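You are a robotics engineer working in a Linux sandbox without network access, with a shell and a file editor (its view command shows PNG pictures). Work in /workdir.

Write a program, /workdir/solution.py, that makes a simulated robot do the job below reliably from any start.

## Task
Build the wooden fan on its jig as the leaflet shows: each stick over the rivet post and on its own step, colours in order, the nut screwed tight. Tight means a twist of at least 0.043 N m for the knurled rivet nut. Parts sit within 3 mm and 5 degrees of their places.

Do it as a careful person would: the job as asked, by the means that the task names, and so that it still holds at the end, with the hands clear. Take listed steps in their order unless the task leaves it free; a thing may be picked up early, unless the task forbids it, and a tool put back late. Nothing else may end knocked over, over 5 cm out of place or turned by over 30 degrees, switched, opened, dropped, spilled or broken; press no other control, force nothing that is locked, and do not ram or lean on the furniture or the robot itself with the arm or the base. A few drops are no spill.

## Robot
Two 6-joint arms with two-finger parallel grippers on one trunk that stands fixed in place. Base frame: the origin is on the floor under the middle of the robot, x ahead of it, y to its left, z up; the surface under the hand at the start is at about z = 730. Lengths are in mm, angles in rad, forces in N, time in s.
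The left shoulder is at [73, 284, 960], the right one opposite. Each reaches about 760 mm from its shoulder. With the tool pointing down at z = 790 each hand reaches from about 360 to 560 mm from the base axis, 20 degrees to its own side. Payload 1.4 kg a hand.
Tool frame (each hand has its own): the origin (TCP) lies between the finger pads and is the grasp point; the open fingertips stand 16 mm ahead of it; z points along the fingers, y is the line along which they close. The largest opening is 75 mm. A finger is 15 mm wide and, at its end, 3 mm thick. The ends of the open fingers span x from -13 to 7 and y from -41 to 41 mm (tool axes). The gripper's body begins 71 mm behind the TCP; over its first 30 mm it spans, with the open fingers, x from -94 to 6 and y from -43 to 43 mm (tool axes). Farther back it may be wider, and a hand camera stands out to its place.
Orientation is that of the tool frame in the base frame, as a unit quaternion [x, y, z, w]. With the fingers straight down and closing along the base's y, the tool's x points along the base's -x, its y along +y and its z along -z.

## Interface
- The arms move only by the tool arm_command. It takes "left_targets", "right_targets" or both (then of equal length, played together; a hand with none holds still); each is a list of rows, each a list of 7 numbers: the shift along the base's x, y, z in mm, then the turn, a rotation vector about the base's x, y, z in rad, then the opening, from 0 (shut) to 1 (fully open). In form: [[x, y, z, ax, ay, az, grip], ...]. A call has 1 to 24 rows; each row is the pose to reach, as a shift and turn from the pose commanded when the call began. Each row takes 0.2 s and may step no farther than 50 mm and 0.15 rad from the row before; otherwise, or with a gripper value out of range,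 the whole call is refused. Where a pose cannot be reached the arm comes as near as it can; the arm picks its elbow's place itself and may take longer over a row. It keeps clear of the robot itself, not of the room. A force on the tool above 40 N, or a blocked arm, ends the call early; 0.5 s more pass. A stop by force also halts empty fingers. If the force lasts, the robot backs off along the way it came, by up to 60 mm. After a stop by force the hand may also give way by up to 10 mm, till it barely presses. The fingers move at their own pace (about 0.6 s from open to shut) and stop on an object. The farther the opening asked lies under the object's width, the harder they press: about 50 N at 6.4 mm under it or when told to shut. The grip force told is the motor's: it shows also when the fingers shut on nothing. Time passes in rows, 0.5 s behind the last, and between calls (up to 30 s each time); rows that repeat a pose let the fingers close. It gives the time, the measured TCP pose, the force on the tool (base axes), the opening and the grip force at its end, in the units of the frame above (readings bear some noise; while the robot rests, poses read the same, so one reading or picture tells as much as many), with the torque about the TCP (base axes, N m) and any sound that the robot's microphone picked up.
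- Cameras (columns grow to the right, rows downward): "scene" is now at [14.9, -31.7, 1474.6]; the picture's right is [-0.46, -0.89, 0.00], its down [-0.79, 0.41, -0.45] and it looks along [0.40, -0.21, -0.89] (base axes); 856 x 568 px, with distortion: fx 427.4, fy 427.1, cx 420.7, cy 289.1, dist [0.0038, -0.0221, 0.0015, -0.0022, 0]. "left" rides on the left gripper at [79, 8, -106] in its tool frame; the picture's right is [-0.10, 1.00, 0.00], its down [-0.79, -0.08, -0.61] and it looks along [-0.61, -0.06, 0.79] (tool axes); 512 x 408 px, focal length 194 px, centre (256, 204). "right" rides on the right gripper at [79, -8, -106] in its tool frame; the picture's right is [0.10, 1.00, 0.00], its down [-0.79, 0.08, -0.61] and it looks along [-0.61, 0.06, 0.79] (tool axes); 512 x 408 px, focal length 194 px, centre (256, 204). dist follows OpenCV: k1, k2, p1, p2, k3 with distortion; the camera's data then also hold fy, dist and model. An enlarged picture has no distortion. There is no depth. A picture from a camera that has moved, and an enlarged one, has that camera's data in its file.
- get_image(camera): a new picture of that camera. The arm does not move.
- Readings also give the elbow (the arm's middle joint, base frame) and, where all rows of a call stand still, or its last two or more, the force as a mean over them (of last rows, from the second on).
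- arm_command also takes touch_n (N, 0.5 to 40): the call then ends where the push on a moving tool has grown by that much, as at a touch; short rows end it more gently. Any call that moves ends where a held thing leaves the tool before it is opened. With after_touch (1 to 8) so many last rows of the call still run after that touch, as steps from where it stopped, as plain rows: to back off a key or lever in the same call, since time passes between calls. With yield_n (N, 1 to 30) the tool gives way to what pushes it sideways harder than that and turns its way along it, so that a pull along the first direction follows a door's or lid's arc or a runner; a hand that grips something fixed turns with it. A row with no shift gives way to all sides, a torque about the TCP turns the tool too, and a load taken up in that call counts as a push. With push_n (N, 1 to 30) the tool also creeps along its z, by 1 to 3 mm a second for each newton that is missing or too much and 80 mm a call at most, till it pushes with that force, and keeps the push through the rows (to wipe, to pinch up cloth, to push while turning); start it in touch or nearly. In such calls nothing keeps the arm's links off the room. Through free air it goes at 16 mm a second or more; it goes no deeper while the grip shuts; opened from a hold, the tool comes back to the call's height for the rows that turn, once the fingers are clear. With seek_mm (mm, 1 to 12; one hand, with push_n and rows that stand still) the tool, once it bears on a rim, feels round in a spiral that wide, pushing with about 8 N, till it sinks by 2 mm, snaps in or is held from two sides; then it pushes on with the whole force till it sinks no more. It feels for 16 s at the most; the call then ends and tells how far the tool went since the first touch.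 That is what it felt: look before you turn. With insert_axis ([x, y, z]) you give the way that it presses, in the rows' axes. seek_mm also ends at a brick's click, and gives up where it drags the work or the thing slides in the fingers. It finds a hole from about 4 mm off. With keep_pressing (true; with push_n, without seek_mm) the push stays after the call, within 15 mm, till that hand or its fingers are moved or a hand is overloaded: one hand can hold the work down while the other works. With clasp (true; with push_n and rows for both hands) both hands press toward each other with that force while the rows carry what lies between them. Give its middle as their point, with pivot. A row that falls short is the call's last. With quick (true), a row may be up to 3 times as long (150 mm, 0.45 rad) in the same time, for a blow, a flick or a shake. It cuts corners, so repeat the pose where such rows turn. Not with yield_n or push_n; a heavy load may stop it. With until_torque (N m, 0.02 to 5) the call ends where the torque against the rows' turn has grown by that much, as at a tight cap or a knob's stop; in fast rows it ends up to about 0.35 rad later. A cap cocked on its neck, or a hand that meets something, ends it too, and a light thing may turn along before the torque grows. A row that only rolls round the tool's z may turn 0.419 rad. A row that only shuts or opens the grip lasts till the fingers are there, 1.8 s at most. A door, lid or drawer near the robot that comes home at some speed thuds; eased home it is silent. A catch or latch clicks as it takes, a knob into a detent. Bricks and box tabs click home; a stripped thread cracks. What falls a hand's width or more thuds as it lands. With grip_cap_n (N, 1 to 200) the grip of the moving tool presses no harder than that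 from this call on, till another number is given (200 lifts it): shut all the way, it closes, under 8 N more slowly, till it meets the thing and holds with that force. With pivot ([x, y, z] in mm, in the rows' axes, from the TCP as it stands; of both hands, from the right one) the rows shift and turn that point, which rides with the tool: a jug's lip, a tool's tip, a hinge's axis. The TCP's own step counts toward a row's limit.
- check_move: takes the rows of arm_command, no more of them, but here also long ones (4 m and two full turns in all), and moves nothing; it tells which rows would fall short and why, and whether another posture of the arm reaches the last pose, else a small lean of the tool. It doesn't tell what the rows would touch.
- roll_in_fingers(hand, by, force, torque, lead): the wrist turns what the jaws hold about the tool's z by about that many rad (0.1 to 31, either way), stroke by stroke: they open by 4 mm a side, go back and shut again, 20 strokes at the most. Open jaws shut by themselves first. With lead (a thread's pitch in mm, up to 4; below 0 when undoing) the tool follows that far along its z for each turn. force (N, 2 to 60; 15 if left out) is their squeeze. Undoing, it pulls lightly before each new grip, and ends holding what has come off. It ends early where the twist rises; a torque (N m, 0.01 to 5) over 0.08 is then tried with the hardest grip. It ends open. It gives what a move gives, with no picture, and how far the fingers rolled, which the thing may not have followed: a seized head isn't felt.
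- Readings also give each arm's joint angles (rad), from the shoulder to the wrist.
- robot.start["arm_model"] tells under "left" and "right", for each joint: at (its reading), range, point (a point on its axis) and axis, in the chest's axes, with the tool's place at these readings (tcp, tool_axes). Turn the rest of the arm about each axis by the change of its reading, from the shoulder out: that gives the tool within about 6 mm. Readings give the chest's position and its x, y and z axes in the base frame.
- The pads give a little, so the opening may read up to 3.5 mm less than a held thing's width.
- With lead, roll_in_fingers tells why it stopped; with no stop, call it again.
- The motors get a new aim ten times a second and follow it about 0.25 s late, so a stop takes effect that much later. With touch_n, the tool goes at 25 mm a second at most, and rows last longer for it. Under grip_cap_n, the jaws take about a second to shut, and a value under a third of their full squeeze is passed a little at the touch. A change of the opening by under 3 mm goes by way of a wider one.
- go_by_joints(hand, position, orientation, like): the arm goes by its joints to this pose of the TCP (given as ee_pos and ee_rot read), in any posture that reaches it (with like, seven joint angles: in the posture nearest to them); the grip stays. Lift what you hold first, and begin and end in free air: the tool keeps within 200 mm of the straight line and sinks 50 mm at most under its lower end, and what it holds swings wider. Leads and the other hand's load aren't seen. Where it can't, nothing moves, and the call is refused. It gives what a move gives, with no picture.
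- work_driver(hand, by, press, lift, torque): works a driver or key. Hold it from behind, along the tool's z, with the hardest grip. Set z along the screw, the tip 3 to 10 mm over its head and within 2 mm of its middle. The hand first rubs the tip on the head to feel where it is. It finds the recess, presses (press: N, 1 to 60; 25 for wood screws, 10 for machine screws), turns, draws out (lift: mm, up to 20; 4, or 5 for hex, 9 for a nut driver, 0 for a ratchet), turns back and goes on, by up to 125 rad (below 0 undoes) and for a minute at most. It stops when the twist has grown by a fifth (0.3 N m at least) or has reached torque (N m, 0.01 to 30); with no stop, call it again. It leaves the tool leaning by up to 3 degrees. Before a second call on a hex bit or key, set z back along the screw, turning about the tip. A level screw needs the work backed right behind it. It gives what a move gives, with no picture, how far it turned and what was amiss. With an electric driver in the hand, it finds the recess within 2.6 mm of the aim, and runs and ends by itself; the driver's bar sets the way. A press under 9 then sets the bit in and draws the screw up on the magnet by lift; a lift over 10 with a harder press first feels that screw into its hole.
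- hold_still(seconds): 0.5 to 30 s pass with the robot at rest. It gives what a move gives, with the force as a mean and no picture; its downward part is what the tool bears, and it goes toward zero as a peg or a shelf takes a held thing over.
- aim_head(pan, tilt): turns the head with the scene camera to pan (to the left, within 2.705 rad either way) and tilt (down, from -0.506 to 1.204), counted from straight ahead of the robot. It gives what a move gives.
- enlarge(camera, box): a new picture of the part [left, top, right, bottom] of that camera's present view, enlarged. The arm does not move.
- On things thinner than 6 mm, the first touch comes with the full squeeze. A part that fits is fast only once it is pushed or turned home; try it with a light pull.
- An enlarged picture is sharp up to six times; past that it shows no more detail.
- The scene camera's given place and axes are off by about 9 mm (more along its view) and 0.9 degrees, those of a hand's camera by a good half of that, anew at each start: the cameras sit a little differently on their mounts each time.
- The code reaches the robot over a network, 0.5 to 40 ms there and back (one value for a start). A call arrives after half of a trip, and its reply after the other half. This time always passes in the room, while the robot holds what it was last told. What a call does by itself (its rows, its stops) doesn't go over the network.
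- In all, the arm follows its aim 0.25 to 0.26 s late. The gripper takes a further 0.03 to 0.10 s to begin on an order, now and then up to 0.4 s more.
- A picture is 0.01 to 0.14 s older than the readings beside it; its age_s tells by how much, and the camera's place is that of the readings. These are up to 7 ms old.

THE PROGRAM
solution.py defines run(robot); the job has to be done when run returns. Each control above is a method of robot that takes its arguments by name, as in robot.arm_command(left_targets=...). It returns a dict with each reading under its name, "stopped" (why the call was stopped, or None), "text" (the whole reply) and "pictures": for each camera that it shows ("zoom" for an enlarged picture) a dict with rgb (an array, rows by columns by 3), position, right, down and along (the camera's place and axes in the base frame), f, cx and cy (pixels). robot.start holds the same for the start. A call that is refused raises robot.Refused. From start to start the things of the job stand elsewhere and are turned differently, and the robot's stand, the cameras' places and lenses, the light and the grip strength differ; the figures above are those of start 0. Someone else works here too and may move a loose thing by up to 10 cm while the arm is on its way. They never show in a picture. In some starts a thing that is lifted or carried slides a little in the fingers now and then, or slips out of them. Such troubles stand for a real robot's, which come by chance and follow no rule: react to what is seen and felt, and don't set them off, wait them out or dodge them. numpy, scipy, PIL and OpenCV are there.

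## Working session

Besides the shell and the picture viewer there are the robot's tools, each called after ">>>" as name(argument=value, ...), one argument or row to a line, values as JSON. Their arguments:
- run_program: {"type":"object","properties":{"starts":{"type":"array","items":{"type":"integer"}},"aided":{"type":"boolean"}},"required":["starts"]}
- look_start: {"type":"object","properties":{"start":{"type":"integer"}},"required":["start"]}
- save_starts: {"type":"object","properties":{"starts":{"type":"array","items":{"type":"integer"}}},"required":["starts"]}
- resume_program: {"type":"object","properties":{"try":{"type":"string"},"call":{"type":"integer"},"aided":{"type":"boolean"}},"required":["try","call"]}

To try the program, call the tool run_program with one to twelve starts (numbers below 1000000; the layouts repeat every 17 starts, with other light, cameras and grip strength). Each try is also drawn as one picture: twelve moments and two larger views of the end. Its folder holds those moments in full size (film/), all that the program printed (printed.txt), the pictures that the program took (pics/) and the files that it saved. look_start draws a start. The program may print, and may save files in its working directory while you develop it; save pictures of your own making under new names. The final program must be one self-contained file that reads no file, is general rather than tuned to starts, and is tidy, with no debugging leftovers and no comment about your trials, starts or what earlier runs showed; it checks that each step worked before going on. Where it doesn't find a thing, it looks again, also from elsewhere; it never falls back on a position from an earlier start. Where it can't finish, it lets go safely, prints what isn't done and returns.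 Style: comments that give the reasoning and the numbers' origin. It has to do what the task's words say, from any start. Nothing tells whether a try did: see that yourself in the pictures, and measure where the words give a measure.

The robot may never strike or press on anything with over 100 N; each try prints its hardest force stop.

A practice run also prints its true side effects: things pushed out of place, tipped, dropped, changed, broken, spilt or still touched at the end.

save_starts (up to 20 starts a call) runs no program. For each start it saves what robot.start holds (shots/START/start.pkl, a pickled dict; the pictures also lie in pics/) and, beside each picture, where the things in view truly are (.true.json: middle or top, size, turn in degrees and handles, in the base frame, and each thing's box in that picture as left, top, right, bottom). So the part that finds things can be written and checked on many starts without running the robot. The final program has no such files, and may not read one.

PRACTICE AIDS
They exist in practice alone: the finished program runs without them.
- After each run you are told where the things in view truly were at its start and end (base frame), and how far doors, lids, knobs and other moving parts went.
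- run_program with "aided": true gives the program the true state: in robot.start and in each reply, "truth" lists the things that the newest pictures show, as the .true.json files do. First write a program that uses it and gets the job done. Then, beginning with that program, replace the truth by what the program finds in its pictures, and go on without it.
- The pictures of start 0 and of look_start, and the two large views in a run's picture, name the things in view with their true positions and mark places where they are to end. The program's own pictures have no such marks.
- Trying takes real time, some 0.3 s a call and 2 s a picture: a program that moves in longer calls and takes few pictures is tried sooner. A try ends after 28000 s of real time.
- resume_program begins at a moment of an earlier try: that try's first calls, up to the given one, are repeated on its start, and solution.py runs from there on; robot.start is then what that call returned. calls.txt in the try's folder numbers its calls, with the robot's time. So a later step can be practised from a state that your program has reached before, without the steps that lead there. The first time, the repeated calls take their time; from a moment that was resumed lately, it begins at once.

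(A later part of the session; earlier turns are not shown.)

View /workdir/my/m0.png

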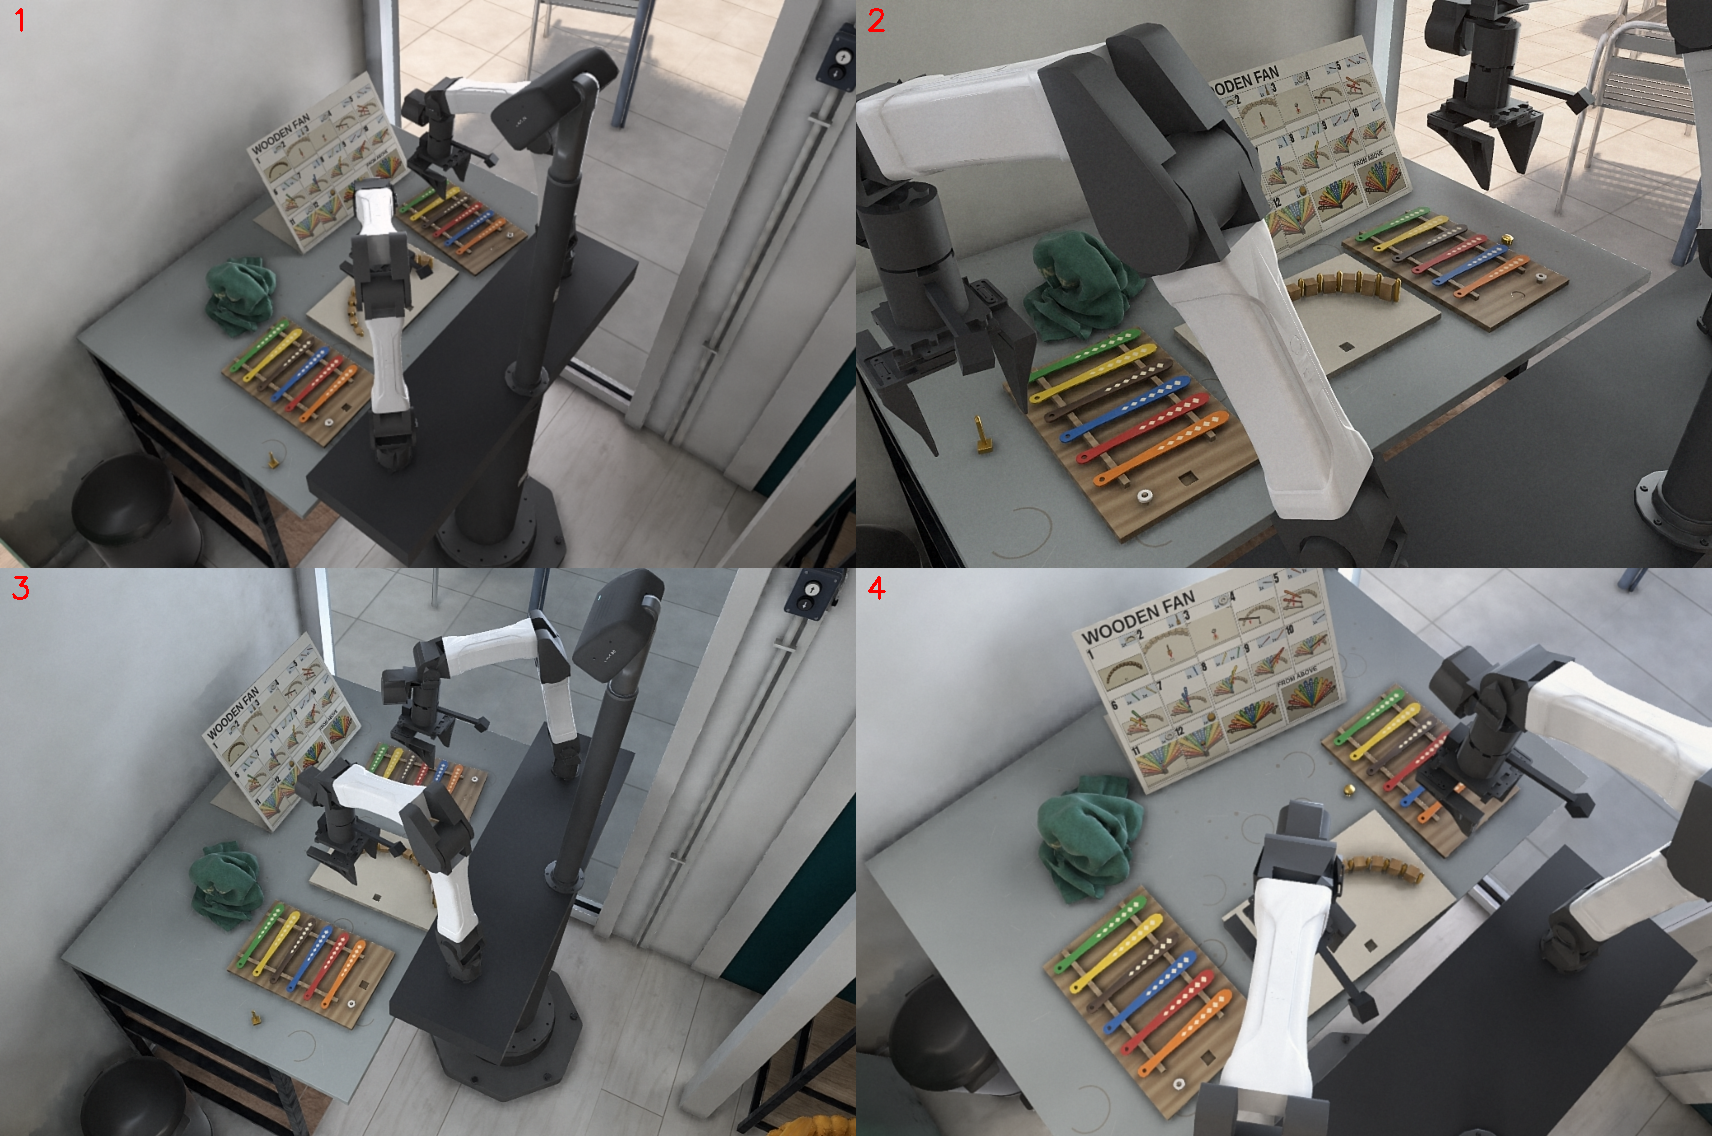

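View /workdir/my/m1.png

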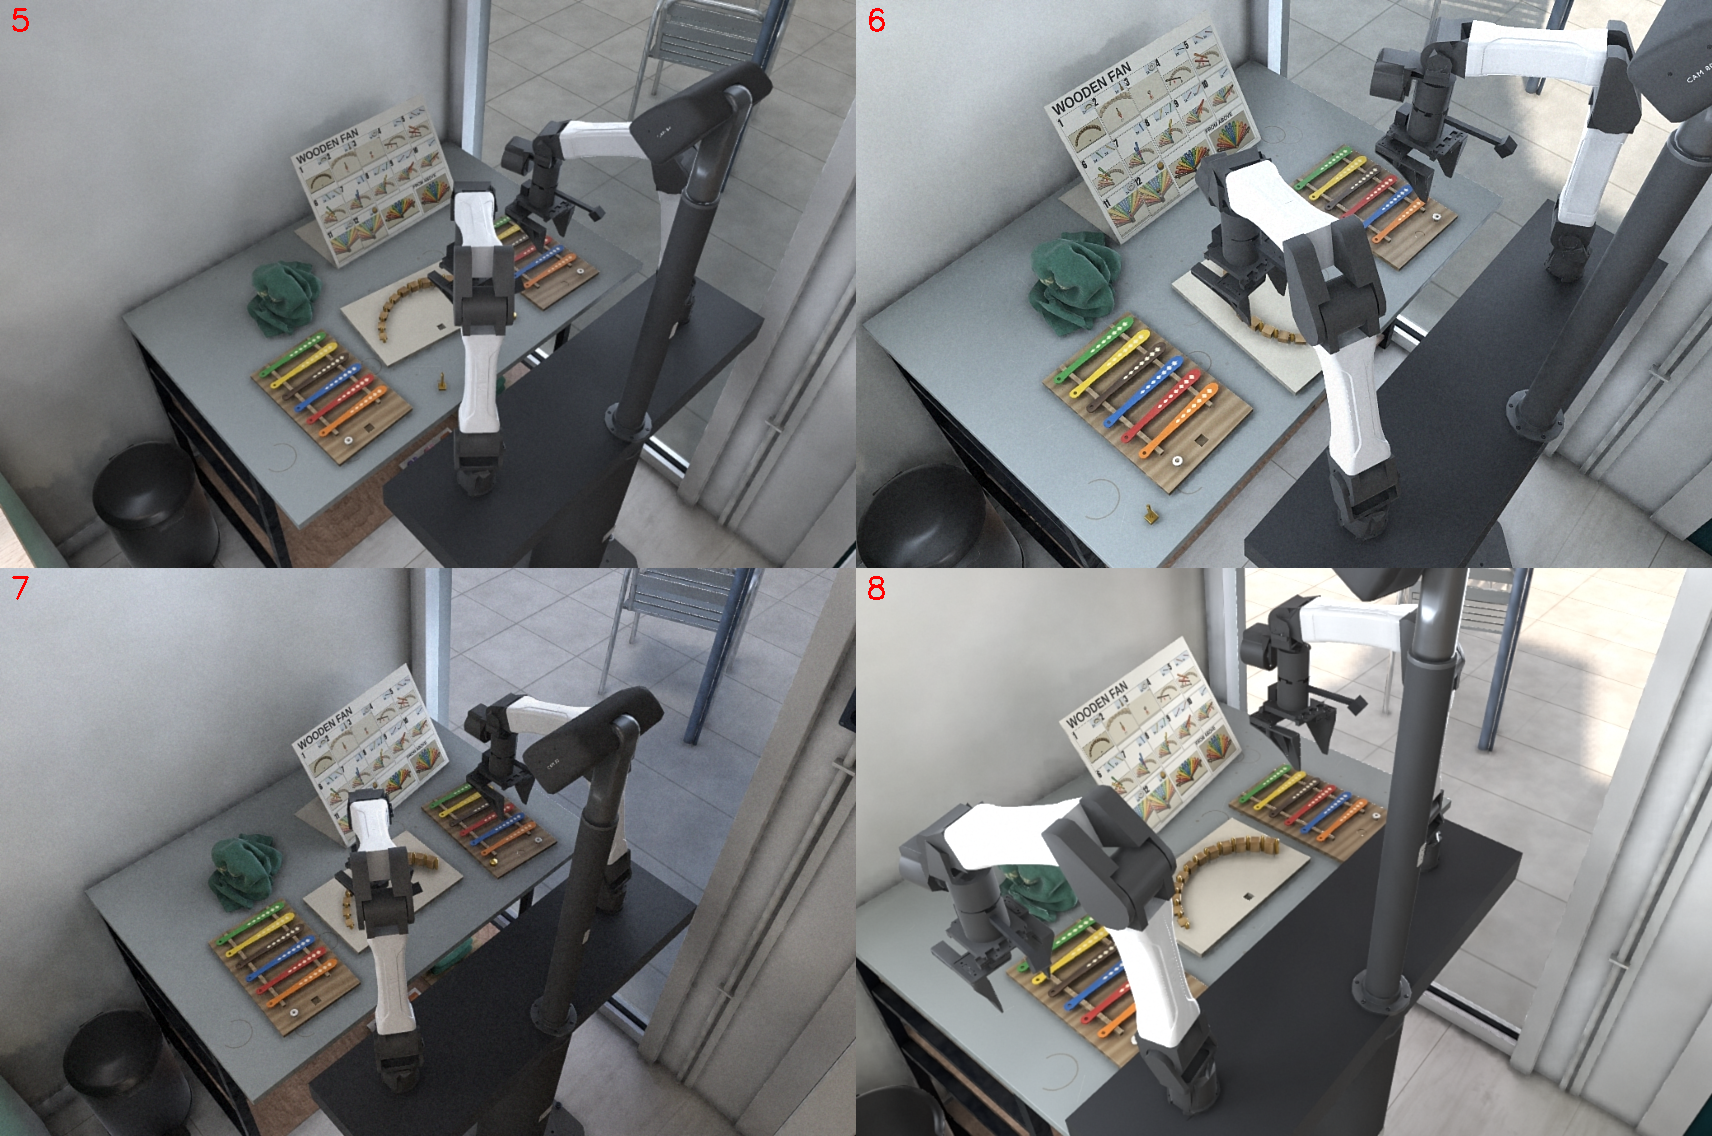

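View /workdir/my/m2.png

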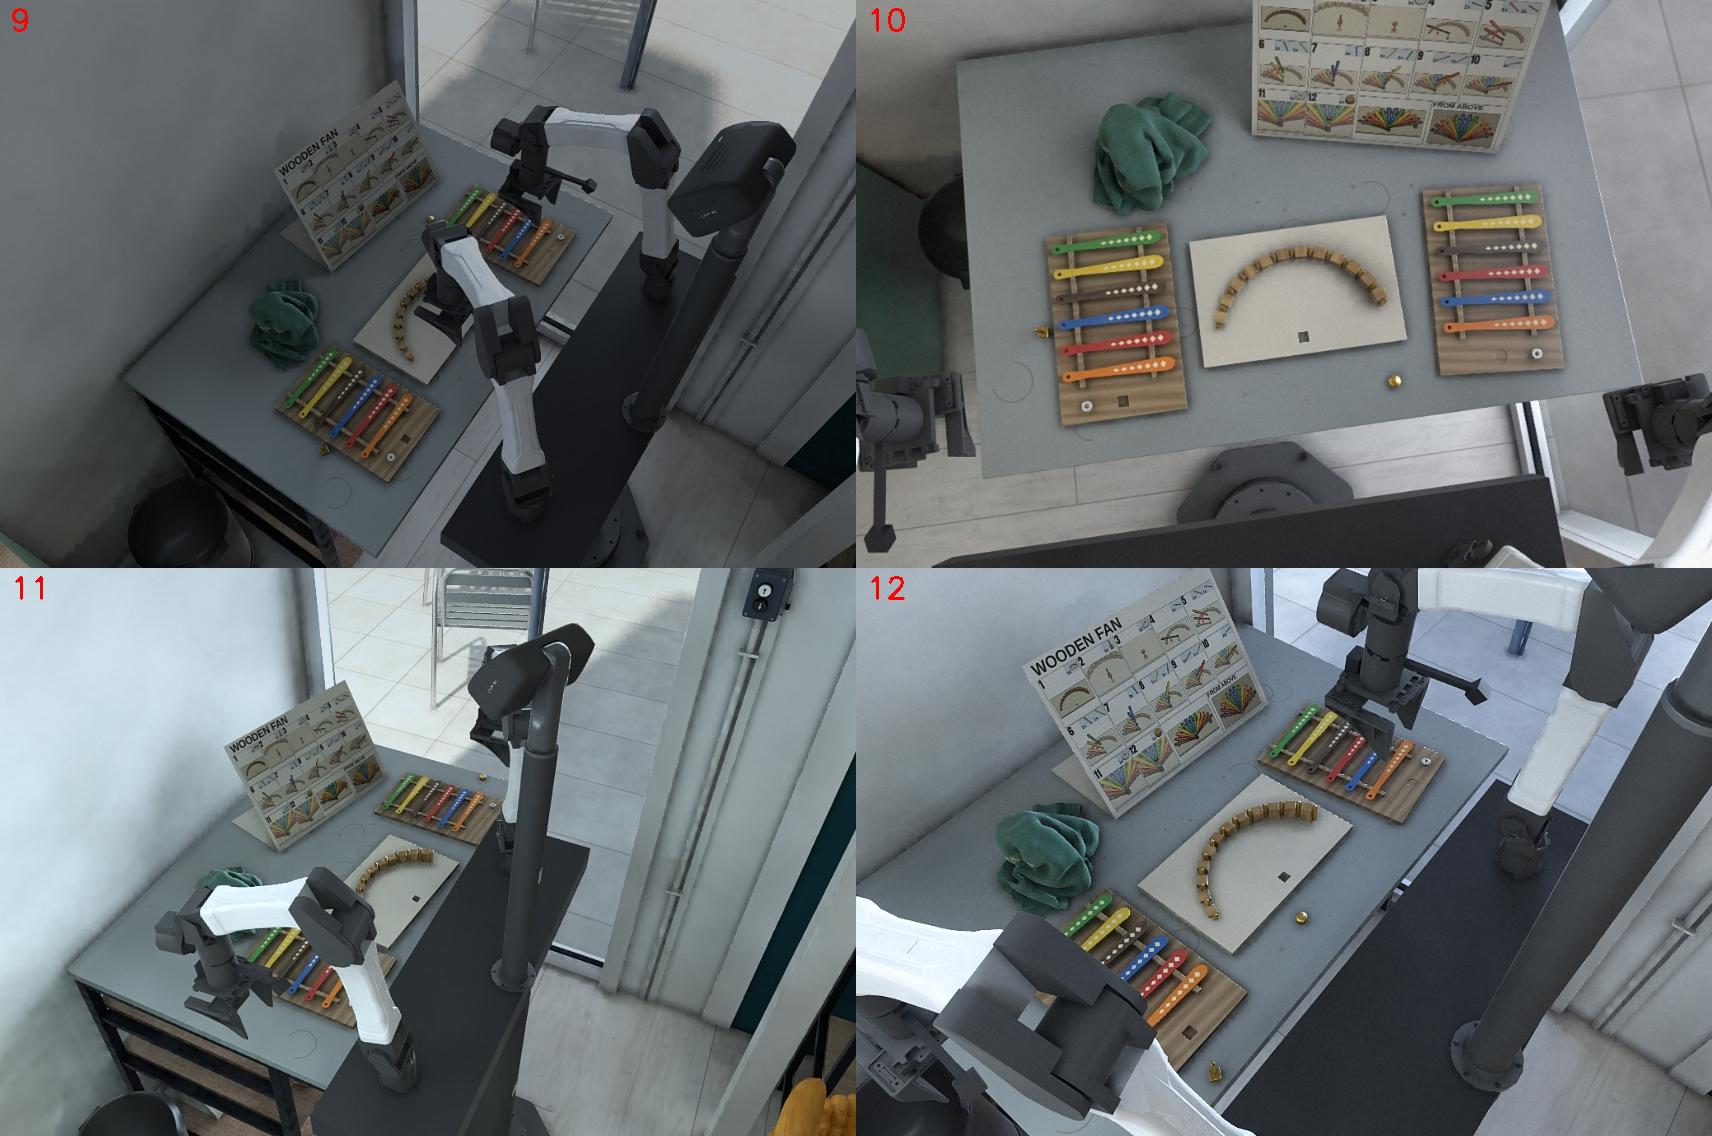

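View /workdir/my/m3.png

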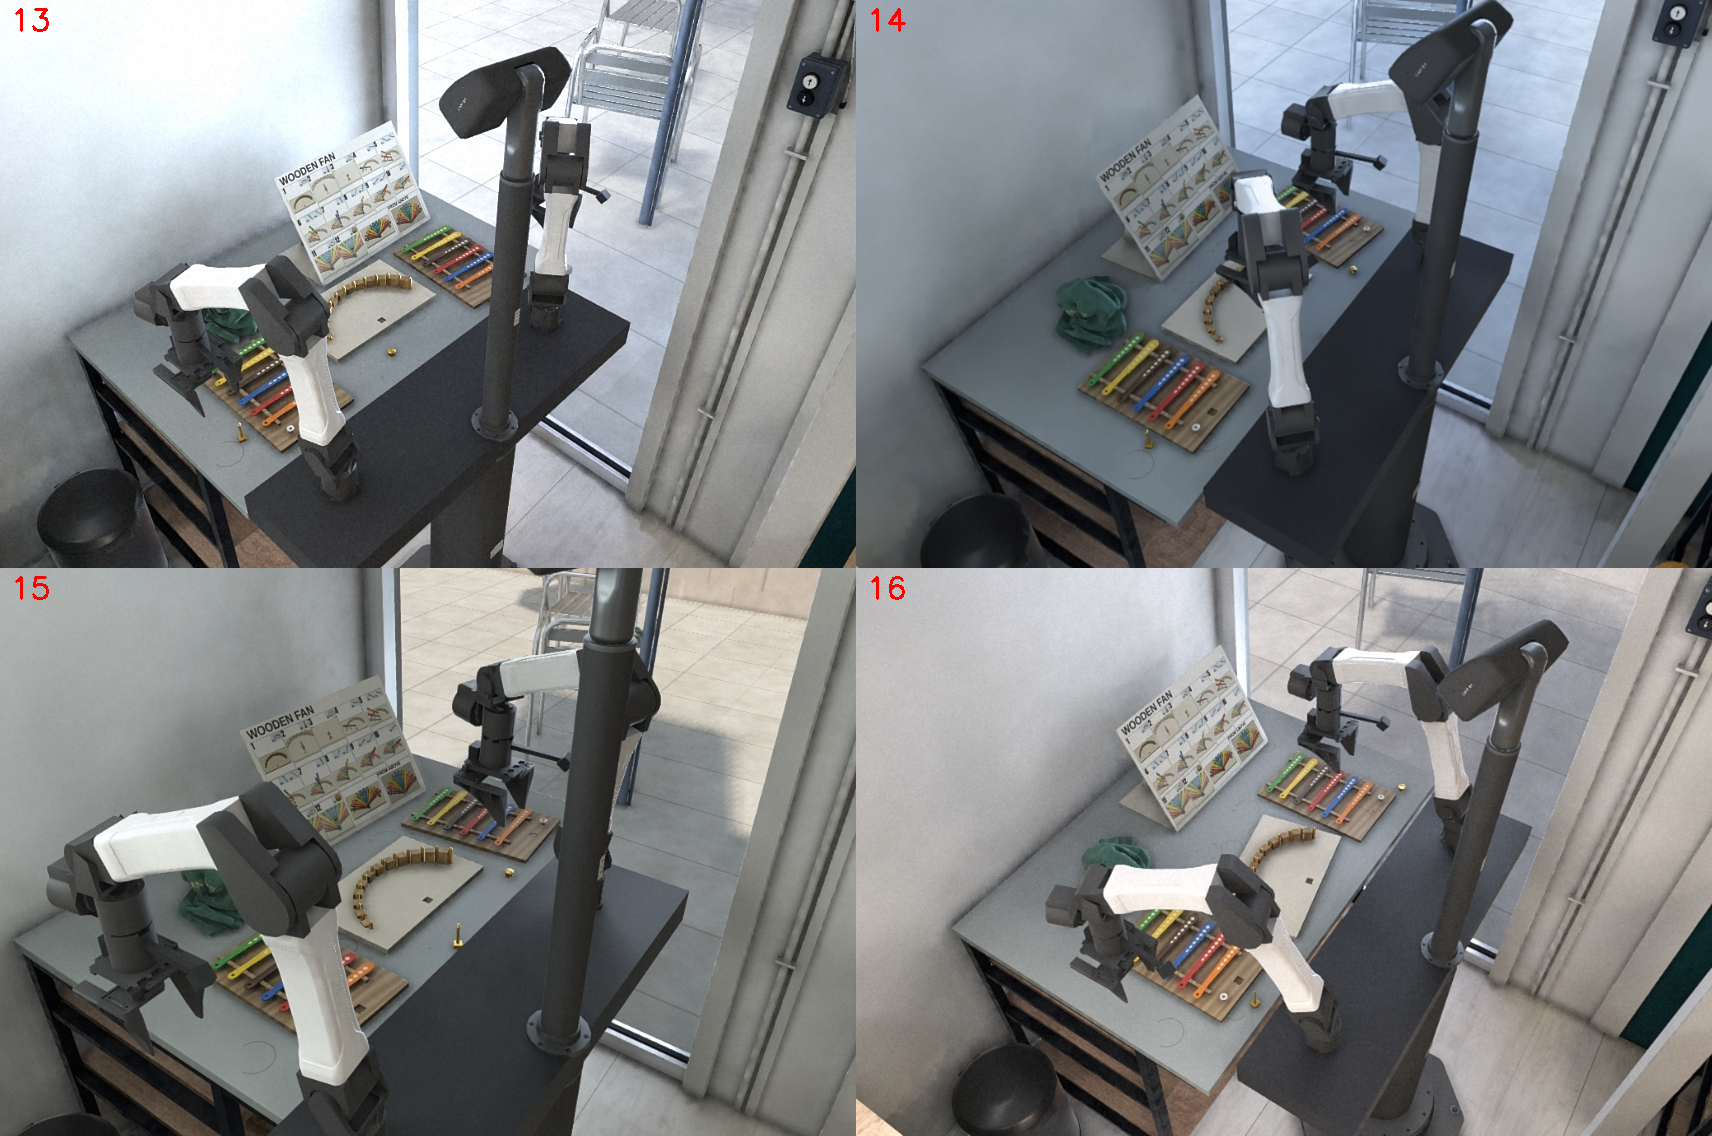

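```bash
cd /workdir; python3 - <<'EOF'
import pickle,numpy as np,json
for s in range(17):
    d=pickle.load(open(f'shots/{s}/start.pkl','rb'))
    p=d['pictures']['scene']
    print(s,p['position'],p['along'],p['f'],p.get('dist'),p.get('model'),[(d['pictures'][h]['f'],d['pictures'][h]['rgb'].shape,d['pictures'][h].get('dist')) for h in ('left','right')], d['left_ee_rot'],d['right_ee_rot'])
names=set()
for s in range(17):
    for c in ('scene','left','right'):
        for t in json.load(open(f'shots/{s}/pics/000_{c}.true.json'))['things']: names.add((t['name'],tuple(t['size'])))
print(names)
print(pickle.load(open(f'shots/3/start.pkl','rb'))['text'])
from scipy.spatial.transform import Rotation as R
for s in range(17):
    d=pickle.load(open(f'shots/{s}/start.pkl','rb'))
    for h in ('left','right'):
        p=d['pictures'][h]; Rm=R.from_quat(d[h+'_ee_rot']).as_matrix()
        print(s,h,np.round(Rm.T@(p['position']-d[h+'_ee_pos']),1),np.round(Rm.T@p['right'],3),np.round(Rm.T@p['along'],3))
EOF
```

```text
0 [  14.9  -31.7 1474.6] [ 0.4001 -0.2083 -0.8925] 427.4 [ 0.0038 -0.0221  0.0015 -0.0022  0.    ] radial [(194.4, (408, 512, 3), None), (194.4, (408, 512, 3), None)] [0.008, 1.0, 0.008, -0.001] [0.005, 1.0, -0.003, 0.0]
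1 [-414.4  839.  2177.4] [ 0.3953 -0.5152 -0.7604] 774.9 [ 0.0038 -0.0221  0.0015 -0.0022  0.    ] radial [(194.4, (408, 512, 3), None), (194.4, (408, 512, 3), None)] [0.008, 1.0, 0.001, 0.004] [-0.007, 1.0, 0.006, 0.0]
2 [-176.9  580.3 1420.4] [ 0.6427 -0.5178 -0.5646] 774.9 [ 0.0038 -0.0221  0.0015 -0.0022  0.    ] radial [(194.4, (408, 512, 3), None), (194.4, (408, 512, 3), None)] [-0.007, 1.0, 0.009, 0.003] [-0.002, 1.0, 0.004, 0.0]
3 [-142.3 1006.6 2277.8] [ 0.248  -0.5254 -0.8139] 774.9 [ 0.0038 -0.0221  0.0015 -0.0022  0.    ] radial [(194.4, (408, 512, 3), None), (194.4, (408, 512, 3), None)] [0.004, 1.0, 0.003, 0.002] [-0.006, 1.0, -0.001, 0.0]
4 [ 177.4  155.1 1750.8] [ 0.2839 -0.2539 -0.9246] 630.9 [ 0.0038 -0.0221  0.0015 -0.0022  0.    ] radial [(194.4, (408, 512, 3), None), (194.4, (408, 512, 3), None)] [0.006, 1.0, -0.005, 0.003] [-0.008, 1.0, 0.006, 0.001]
5 [-423.9  856.9 2099.5] [ 0.5148 -0.467  -0.719 ] 774.9 [ 0.0038 -0.0221  0.0015 -0.0022  0.    ] radial [(194.4, (408, 512, 3), None), (194.4, (408, 512, 3), None)] [0.004, 1.0, -0.001, 0.001] [-0.004, 1.0, 0.003, -0.002]
6 [ -89.5  703.8 1913.6] [ 0.3921 -0.4593 -0.7971] 774.9 [ 0.0038 -0.0221  0.0015 -0.0022  0.    ] radial [(194.4, (408, 512, 3), None), (194.4, (408, 512, 3), None)] [0.003, 1.0, 0.003, 0.004] [-0.001, 1.0, 0.004, -0.004]
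7 [-450.4  685.7 2183.2] [ 0.486  -0.4424 -0.7537] 774.9 [ 0.0038 -0.0221  0.0015 -0.0022  0.    ] radial [(194.4, (408, 512, 3), None), (194.4, (408, 512, 3), None)] [0.008, 1.0, -0.006, -0.001] [-0.002, 1.0, 0.006, 0.0]
8 [-356.   685.2 1767.4] [ 0.4609 -0.5904 -0.6626] 774.9 [ 0.0038 -0.0221  0.0015 -0.0022  0.    ] radial [(194.4, (408, 512, 3), None), (194.4, (408, 512, 3), None)] [-0.006, 1.0, 0.004, -0.009] [-0.003, 1.0, 0.006, 0.001]
9 [ -68.9  812.8 2283.1] [ 0.3146 -0.4694 -0.8251] 774.9 [ 0.0038 -0.0221  0.0015 -0.0022  0.    ] radial [(194.4, (408, 512, 3), None), (194.4, (408, 512, 3), None)] [0.007, 1.0, -0.007, 0.002] [-0.002, 1.0, 0.006, 0.0]
10 [ 310.8  -71.  1858.4] [ 0.1661 -0.0272 -0.9857] 700.5 [ 0.0038 -0.0221  0.0015 -0.0022  0.    ] radial [(194.4, (408, 512, 3), None), (194.4, (408, 512, 3), None)] [-0.004, 1.0, 0.002, -0.011] [0.005, 1.0, -0.003, 0.0]
11 [-295.9  963.  2083.2] [ 0.3126 -0.6613 -0.6819] 774.9 [ 0.0038 -0.0221  0.0015 -0.0022  0.    ] radial [(194.4, (408, 512, 3), None), (194.4, (408, 512, 3), None)] [-0.007, 1.0, 0.004, -0.011] [0.004, 1.0, -0.004, -0.003]
12 [ -25.4  395.4 1661.1] [ 0.3803 -0.4759 -0.7931] 672.7 [ 0.0038 -0.0221  0.0015 -0.0022  0.    ] radial [(194.4, (408, 512, 3), None), (194.4, (408, 512, 3), None)] [-0.008, 1.0, -0.001, -0.01] [-0.001, 1.0, 0.005, 0.0]
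13 [-625.   815.2 1996.4] [ 0.5416 -0.549  -0.6365] 774.9 [ 0.0038 -0.0221  0.0015 -0.0022  0.    ] radial [(194.4, (408, 512, 3), None), (194.4, (408, 512, 3), None)] [-0.005, 1.0, 0.001, -0.01] [0.005, 1.0, -0.004, -0.001]
14 [-348.9  969.2 2047.1] [ 0.3923 -0.6029 -0.6947] 774.9 [ 0.0038 -0.0221  0.0015 -0.0022  0.    ] radial [(194.4, (408, 512, 3), None), (194.4, (408, 512, 3), None)] [0.006, 1.0, -0.003, 0.005] [-0.007, 1.0, 0.003, 0.001]
15 [-328.1  712.8 1654.8] [ 0.4861 -0.6712 -0.5596] 774.9 [ 0.0038 -0.0221  0.0015 -0.0022  0.    ] radial [(194.4, (408, 512, 3), None), (194.4, (408, 512, 3), None)] [-0.006, 1.0, 0.0, -0.01] [-0.007, 1.0, 0.005, 0.001]
16 [-236.8  935.7 2166. ] [ 0.3603 -0.5628 -0.7439] 774.9 [ 0.0038 -0.0221  0.0015 -0.0022  0.    ] radial [(194.4, (408, 512, 3), None), (194.4, (408, 512, 3), None)] [-0.007, 1.0, 0.006, 0.004] [-0.008, 1.0, 0.005, 0.0]
{('blue fan stick', (179.0, 22.0, 2.0)), ('fan jig', (330.0, 210.0, 51.0)), ('orange fan stick', (179.0, 22.0, 2.0)), ('red fan stick', (179.0, 22.0, 2.0)), ('yellow fan stick', (179.0, 22.0, 2.0)), ('fan guard stick', (179.0, 22.0, 4.0)), ('rivet post', (16.0, 16.0, 52.0)), ('green fan stick', (179.0, 22.0, 2.0)), ('pearl washer', (16.0, 14.0, 4.0))}
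time_s: 0.0
left_ee_pos: [327.9, 222.5, 947.6]
left_ee_rot: [0.004, 1.0, 0.003, 0.002]
left_wrist_force: [0.1, -0.5, 0.4]
left_torque: [-0.01, 0.01, 0.03]
left_grip_width: 75.0
left_gripper_force: 0.1
left_joint angles: [0.25, 0.192, 0.0, 1.742, 1.206, 1.58, 0.241]
left_elbow: [127.9, 283.2, 1219.1]
right_ee_pos: [314.3, -108.7, 983.6]
right_ee_rot: [-0.006, 1.0, -0.001, 0.0]
right_wrist_force: [-0.6, -0.2, -0.4]
right_torque: [0.01, 0.01, 0.01]
right_grip_width: 75.0
right_gripper_force: 0.1
right_joint angles: [0.572, 0.319, 0.0, 1.438, 1.384, 1.573, 0.56]
right_elbow: [146.9, -243.9, 1210.8]
chest position: [0.1, 0.1, 959.8]
chest axes: [[1.0, -0.0004, 0.0], [0.0004, 1.0, 0.0], [0.0, 0.0, 1.0]]
0 left [  79.3    8.  -105.8] [-0.097  0.995  0.   ] [-0.608 -0.059  0.791]
0 right [  78.7   -7.6 -107. ] [ 0.097  0.995 -0.002] [-0.609  0.061  0.791]
1 left [  79.5    7.9 -106. ] [-0.097  0.995 -0.001] [-0.61  -0.059  0.79 ]
1 right [  78.8   -7.9 -107.1] [ 0.097  0.995 -0.001] [-0.609  0.06   0.791]
2 left [  79.2    7.6 -105.9] [-0.096  0.995  0.001] [-0.608 -0.06   0.791]
2 right [  79.4   -8.9 -107.1] [0.097 0.995 0.   ] [-0.609  0.059  0.791]
3 left [  77.9    7.3 -103.8] [-0.098  0.995 -0.001] [-0.609 -0.059  0.791]
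3 right [  80.2   -7.2 -107.3] [ 0.097  0.995 -0.001] [-0.609  0.06   0.791]
4 left [  79.5    7.3 -106.1] [-0.098  0.995 -0.002] [-0.609 -0.058  0.791]
4 right [  80.1   -8.5 -107.2] [ 0.097  0.995 -0.001] [-0.61   0.061  0.79 ]
5 left [  79.5    7.8 -106.2] [-0.098  0.995 -0.001] [-0.607 -0.059  0.793]
5 right [  80.4   -7.6 -106.8] [0.097 0.995 0.   ] [-0.608  0.059  0.791]
6 left [  79.5    8.  -106. ] [-0.098  0.995  0.001] [-0.608 -0.061  0.791]
6 right [  80.9   -8.  -106.9] [0.098 0.995 0.001] [-0.609  0.059  0.791]
7 left [  79.5    7.8 -106. ] [-0.098  0.995  0.001] [-0.608 -0.06   0.792]
7 right [  79.1   -6.5 -107.4] [0.095 0.995 0.   ] [-0.608  0.058  0.791]
8 left [  79.4    7.8 -106. ] [-0.099  0.995 -0.   ] [-0.61  -0.061  0.79 ]
8 right [  79.1   -8.5 -106.6] [0.094 0.996 0.001] [-0.609  0.057  0.791]
9 left [  79.2    7.6 -105.8] [-0.097  0.995  0.   ] [-0.609 -0.059  0.791]
9 right [  79.5   -8.4 -106.8] [ 0.098  0.995 -0.001] [-0.609  0.06   0.791]
10 left [  79.5    7.8 -105.7] [-0.096  0.995 -0.   ] [-0.611 -0.059  0.79 ]
10 right [  80.1   -8.7 -106.9] [ 0.097  0.995 -0.   ] [-0.61  0.06  0.79]
11 left [  79.2    7.7 -106. ] [-0.099  0.995  0.   ] [-0.609 -0.061  0.791]
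11 right [  79.5   -8.9 -106.9] [ 0.096  0.995 -0.   ] [-0.61   0.059  0.79 ]
12 left [  79.5    7.9 -106. ] [-0.099  0.995  0.   ] [-0.606 -0.06   0.793]
12 right [  79.9   -8.9 -106.9] [ 0.097  0.995 -0.001] [-0.608  0.06   0.792]
13 left [  80.     7.8 -106. ] [-0.096  0.995  0.   ] [-0.609 -0.059  0.791]
13 right [  80.    -6.9 -107.2] [0.097 0.995 0.001] [-0.608  0.059  0.792]
14 left [  80.     7.7 -106. ] [-0.098  0.995 -0.001] [-0.611 -0.059  0.79 ]
14 right [  80.1   -6.9 -107.2] [0.099 0.995 0.002] [-0.609  0.059  0.791]
15 left [  79.4    8.1 -105.9] [-0.098  0.995 -0.002] [-0.609 -0.058  0.791]
15 right [  78.    -7.5 -107.3] [ 0.097  0.995 -0.001] [-0.609  0.06   0.791]
16 left [  79.7    7.2 -106. ] [-0.098  0.995 -0.002] [-0.609 -0.058  0.791]
16 right [  80.    -8.6 -106.7] [ 0.096  0.995 -0.002] [-0.609  0.06   0.791]
```

View /workdir/runs/002_start0/pics/008_zoom.png

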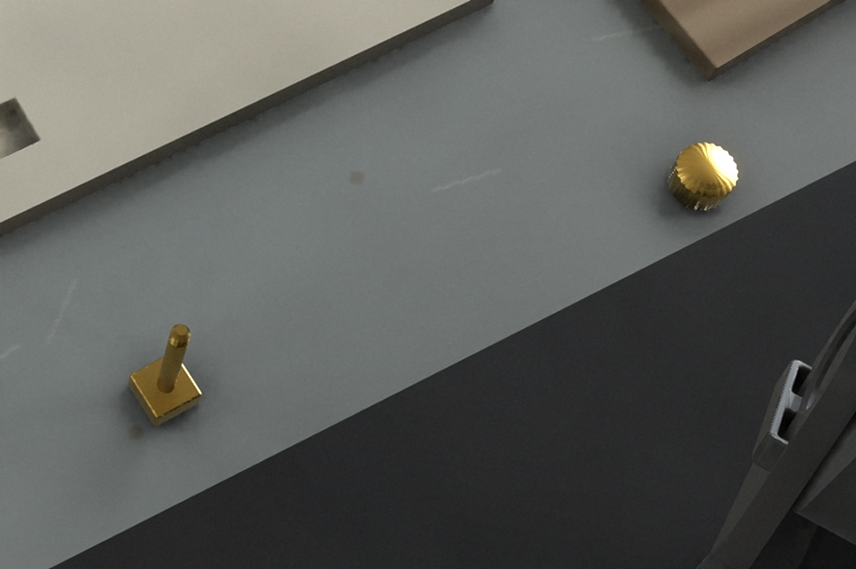

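View /workdir/runs/002_start0/pics/009_zoom.png

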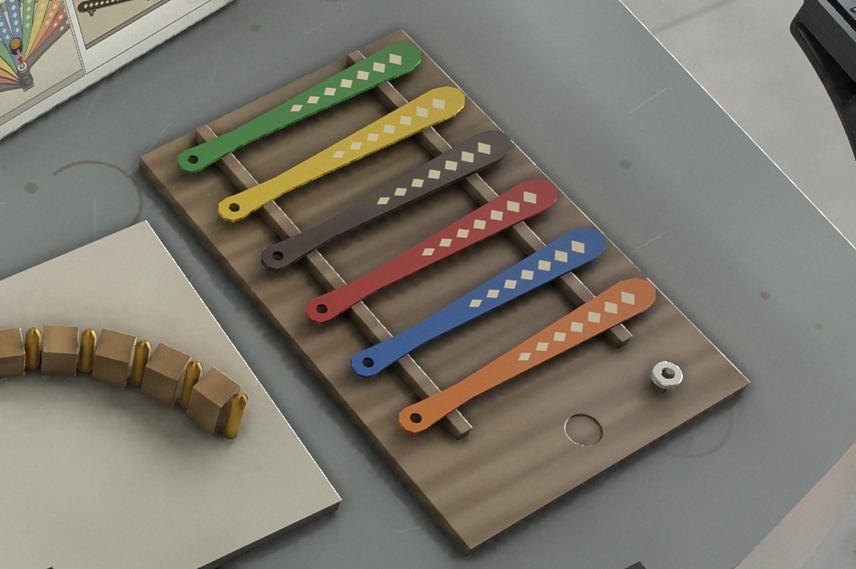

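```bash
cd /workdir
cat > solution.py <<'EOF'
import numpy as np, time, os, pickle
from scipy.spatial.transform import Rotation as R
def down(yaw):
    return R.from_euler('z',yaw)*R.from_quat([0,1,0,0])
def run(robot):
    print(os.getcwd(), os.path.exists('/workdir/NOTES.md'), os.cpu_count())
    t=time.time()
    r=robot.go_by_joints(hand='right',position=[400,-225,830],orientation=list(down(0).as_quat())) if False else None
    r=robot.arm_command(left_targets=[[0,30*i,0,0,0,0,1] for i in range(1,11)])
    print(r['text'], r['pictures'].keys(), time.time()-t)
    t=time.time()
    r=robot.go_by_joints(hand='right',position=[390,-225,850],orientation=list(down(0).as_quat()))
    print(r['text'], r['pictures'].keys(), time.time()-t)
    r=robot.get_image(camera='right'); print(r['text'],r.keys())
    r=robot.enlarge(camera='right',box=[0,0,512,408]); print(r['text'],r['pictures']['zoom']['rgb'].shape)
    r=robot.enlarge(camera='right',box=[128,20,384,224]); print(r['text'],r['pictures']['zoom']['rgb'].shape)
    r=robot.enlarge(camera='right',box=[200,60,300,224]); print(r['text'],r['pictures']['zoom']['rgb'].shape)
    c=np.array([390,-225,850.])
    for ax in range(3):
        for s in [1]*8+[-1]*12+[1]*4:
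            d=np.zeros(3); d[ax]=s; c+=d
            r=robot.arm_command(right_targets=[[*d,0,0,0,1]])
            print(c, np.round(np.array(r['right_ee_pos'])-c,1), r['right_ee_rot'], r['right_wrist_force'], r['right_joint angles'], r['time_s'])
    r=robot.hold_still(seconds=3); print(r['text'])
    r=robot.check_move(right_targets=[[200,0,0,0,0,0,1]]); print(r)
    print(time.time()-t)
EOF
```

```text
(no output)
```

>>> run_program(
  starts=[0],
)

```text
start 0: the program ran to its end; ended at 60 s after 80 calls; force stops 0; side effects: none; picture: runs/003_start0/film.png
truly, at the start (base frame, mm): fan jig middle [395.0, -225.0, 755.0], turned -90.0 degrees; rivet post middle [223.0, -229.0, 756.0], turned 2.0 degrees; pearl washer middle [255.0, 130.0, 750.0], turned -90.0 degrees; pearl washer middle [272.0, -588.0, 750.0], turned -86.0 degrees; fan guard stick middle [443.0, -520.0, 750.0], turned -86.0 degrees; red fan stick middle [347.0, 74.0, 749.0], turned -90.0 degrees; orange fan stick middle [318.0, -529.0, 749.0], turned -86.0 degrees; yellow fan stick middle [473.0, 74.0, 749.0], turned -90.0 degrees; green fan stick middle [527.0, -513.0, 749.0], turned -86.0 degrees; blue fan stick middle [389.0, 74.0, 749.0], turned -90.0 degrees; blue fan stick middle [360.0, -526.0, 749.0], turned -86.0 degrees; green fan stick middle [515.0, 74.0, 749.0], turned -90.0 degrees; yellow fan stick middle [485.0, -517.0, 749.0], turned -86.0 degrees; orange fan stick middle [305.0, 74.0, 749.0], turned -90.0 degrees; red fan stick middle [401.0, -523.0, 749.0], turned -86.0 degrees; fan guard stick middle [431.0, 74.0, 750.0], turned -90.0 degrees
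truly, at the end (base frame, mm): fan jig middle [395.0, -225.0, 755.0], turned -90.0 degrees; rivet post middle [223.0, -229.0, 756.0], turned 2.0 degrees; pearl washer middle [255.0, 130.0, 750.0], turned -90.0 degrees; pearl washer middle [272.0, -588.0, 750.0], turned -86.0 degrees; fan guard stick middle [443.0, -520.0, 750.0], turned -86.0 degrees; red fan stick middle [347.0, 74.0, 749.0], turned -90.0 degrees; orange fan stick middle [318.0, -529.0, 749.0], turned -86.0 degrees; yellow fan stick middle [473.0, 74.0, 749.0], turned -90.0 degrees; green fan stick middle [527.0, -513.0, 749.0], turned -86.0 degrees; blue fan stick middle [389.0, 74.0, 749.0], turned -90.0 degrees; blue fan stick middle [360.0, -526.0, 749.0], turned -86.0 degrees; green fan stick middle [515.0, 74.0, 749.0], turned -90.0 degrees; yellow fan stick middle [485.0, -517.0, 749.0], turned -86.0 degrees; orange fan stick middle [305.0, 74.0, 749.0], turned -90.0 degrees; red fan stick middle [401.0, -523.0, 749.0], turned -86.0 degrees; fan guard stick middle [431.0, 74.0, 750.0], turned -90.0 degrees
1.0, 0.001, -0.006] [-0.5, -0.4, -0.2] [0.199, 0.518, 0.0, 1.698, 0.935, 1.567, 0.197] 50.7
[ 390. -225.  849.] [-0.5  0.3  0.5] [-0.001, 1.0, 0.001, -0.004] [-0.1, 0.3, 0.2] [0.197, 0.518, 0.0, 1.698, 0.932, 1.567, 0.197] 51.5
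[ 390. -225.  848.] [-0.4  0.3  1.4] [-0.001, 1.0, 0.001, -0.004] [1.4, -0.4, -0.6] [0.197, 0.518, 0.0, 1.698, 0.93, 1.567, 0.197] 52.2
[ 390. -225.  847.] [0.5 0.3 2.3] [-0.001, 1.0, 0.002, -0.002] [2.1, -0.5, 0.5] [0.197, 0.518, 0.0, 1.698, 0.927, 1.567, 0.195] 52.9
[ 390. -225.  846.] [1.9 0.7 3. ] [-0.001, 1.0, 0.002, 0.001] [1.2, 1.1, 1.1] [0.197, 0.518, 0.0, 1.7, 0.92, 1.567, 0.197] 53.6
[ 390. -225.  847.] [1.6 0.7 2. ] [-0.001, 1.0, 0.002, 0.001] [0.6, 0.4, -0.3] [0.197, 0.518, 0.0, 1.7, 0.922, 1.567, 0.197] 54.4
[ 390. -225.  848.] [1.6 0.7 1. ] [-0.001, 1.0, 0.002, 0.001] [0.4, 0.6, 0.5] [0.197, 0.518, 0.0, 1.7, 0.922, 1.567, 0.197] 55.1
[ 390. -225.  849.] [1.5 0.6 0.1] [-0.001, 1.0, 0.002, 0.001] [0.3, -0.1, 0.2] [0.197, 0.518, 0.0, 1.7, 0.922, 1.567, 0.197] 55.8
[ 390. -225.  850.] [ 1.   0.7 -1. ] [-0.001, 1.0, 0.002, 0.0] [0.2, 0.4, 0.8] [0.197, 0.518, 0.0, 1.7, 0.922, 1.567, 0.197] 56.5
time_s: 60.0
left_ee_pos: [269.0, 293.7, 949.0]
left_ee_rot: [0.005, 1.0, 0.011, -0.006]
left_wrist_force: [0.6, 0.0, -0.1]
left_mean force: [0.82, -0.27, 0.09]
left_torque: [0.03, 0.01, 0.05]
left_grip_width: 74.9
left_gripper_force: 0.0
left_joint angles: [0.04, -0.051, 0.0, 2.002, 1.204, 1.592, 0.031]
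left_elbow: [66.0, 300.0, 1223.9]
right_ee_pos: [391.0, -224.3, 849.0]
right_ee_rot: [-0.001, 1.0, 0.002, 0.0]
right_wrist_force: [0.9, 0.2, 0.5]
right_mean force: [0.32, 0.15, 0.14]
right_torque: [0.01, -0.02, 0.0]
right_grip_width: 74.9
right_gripper_force: 0.1
right_joint angles: [0.197, 0.518, 0.0, 1.7, 0.922, 1.567, 0.197]
right_elbow: [208.0, -270.0, 1189.0]
chest position: [-0.1, -0.0, 960.1]
chest axes: [[1.0, 0.0, 0.0], [0.0, 1.0, 0.0], [0.0, 0.0, 1.0]]
head pan, tilt: [-0.48, 1.103]
{'stopped': None, 'text': 'right hand would fall short: row 1 (row 1: joint 4 at its end (1 is at the shoulder); short by 57.0 mm and 0.0 rad; no clear posture reaches the last pose from here; it does with the tool turned by [0.0, -0.262, 0.0] rad about the base axes)', 'right hand would fall short': 'row 1 (row 1: joint 4 at its end (1 is at the shoulder); short by 57.0 mm and 0.0 rad; no clear posture reaches the last pose from here; it does with the tool turned by [0.0, -0.262, 0.0] rad about the base axes)', 'pictures': {}}
62.61991047859192
```

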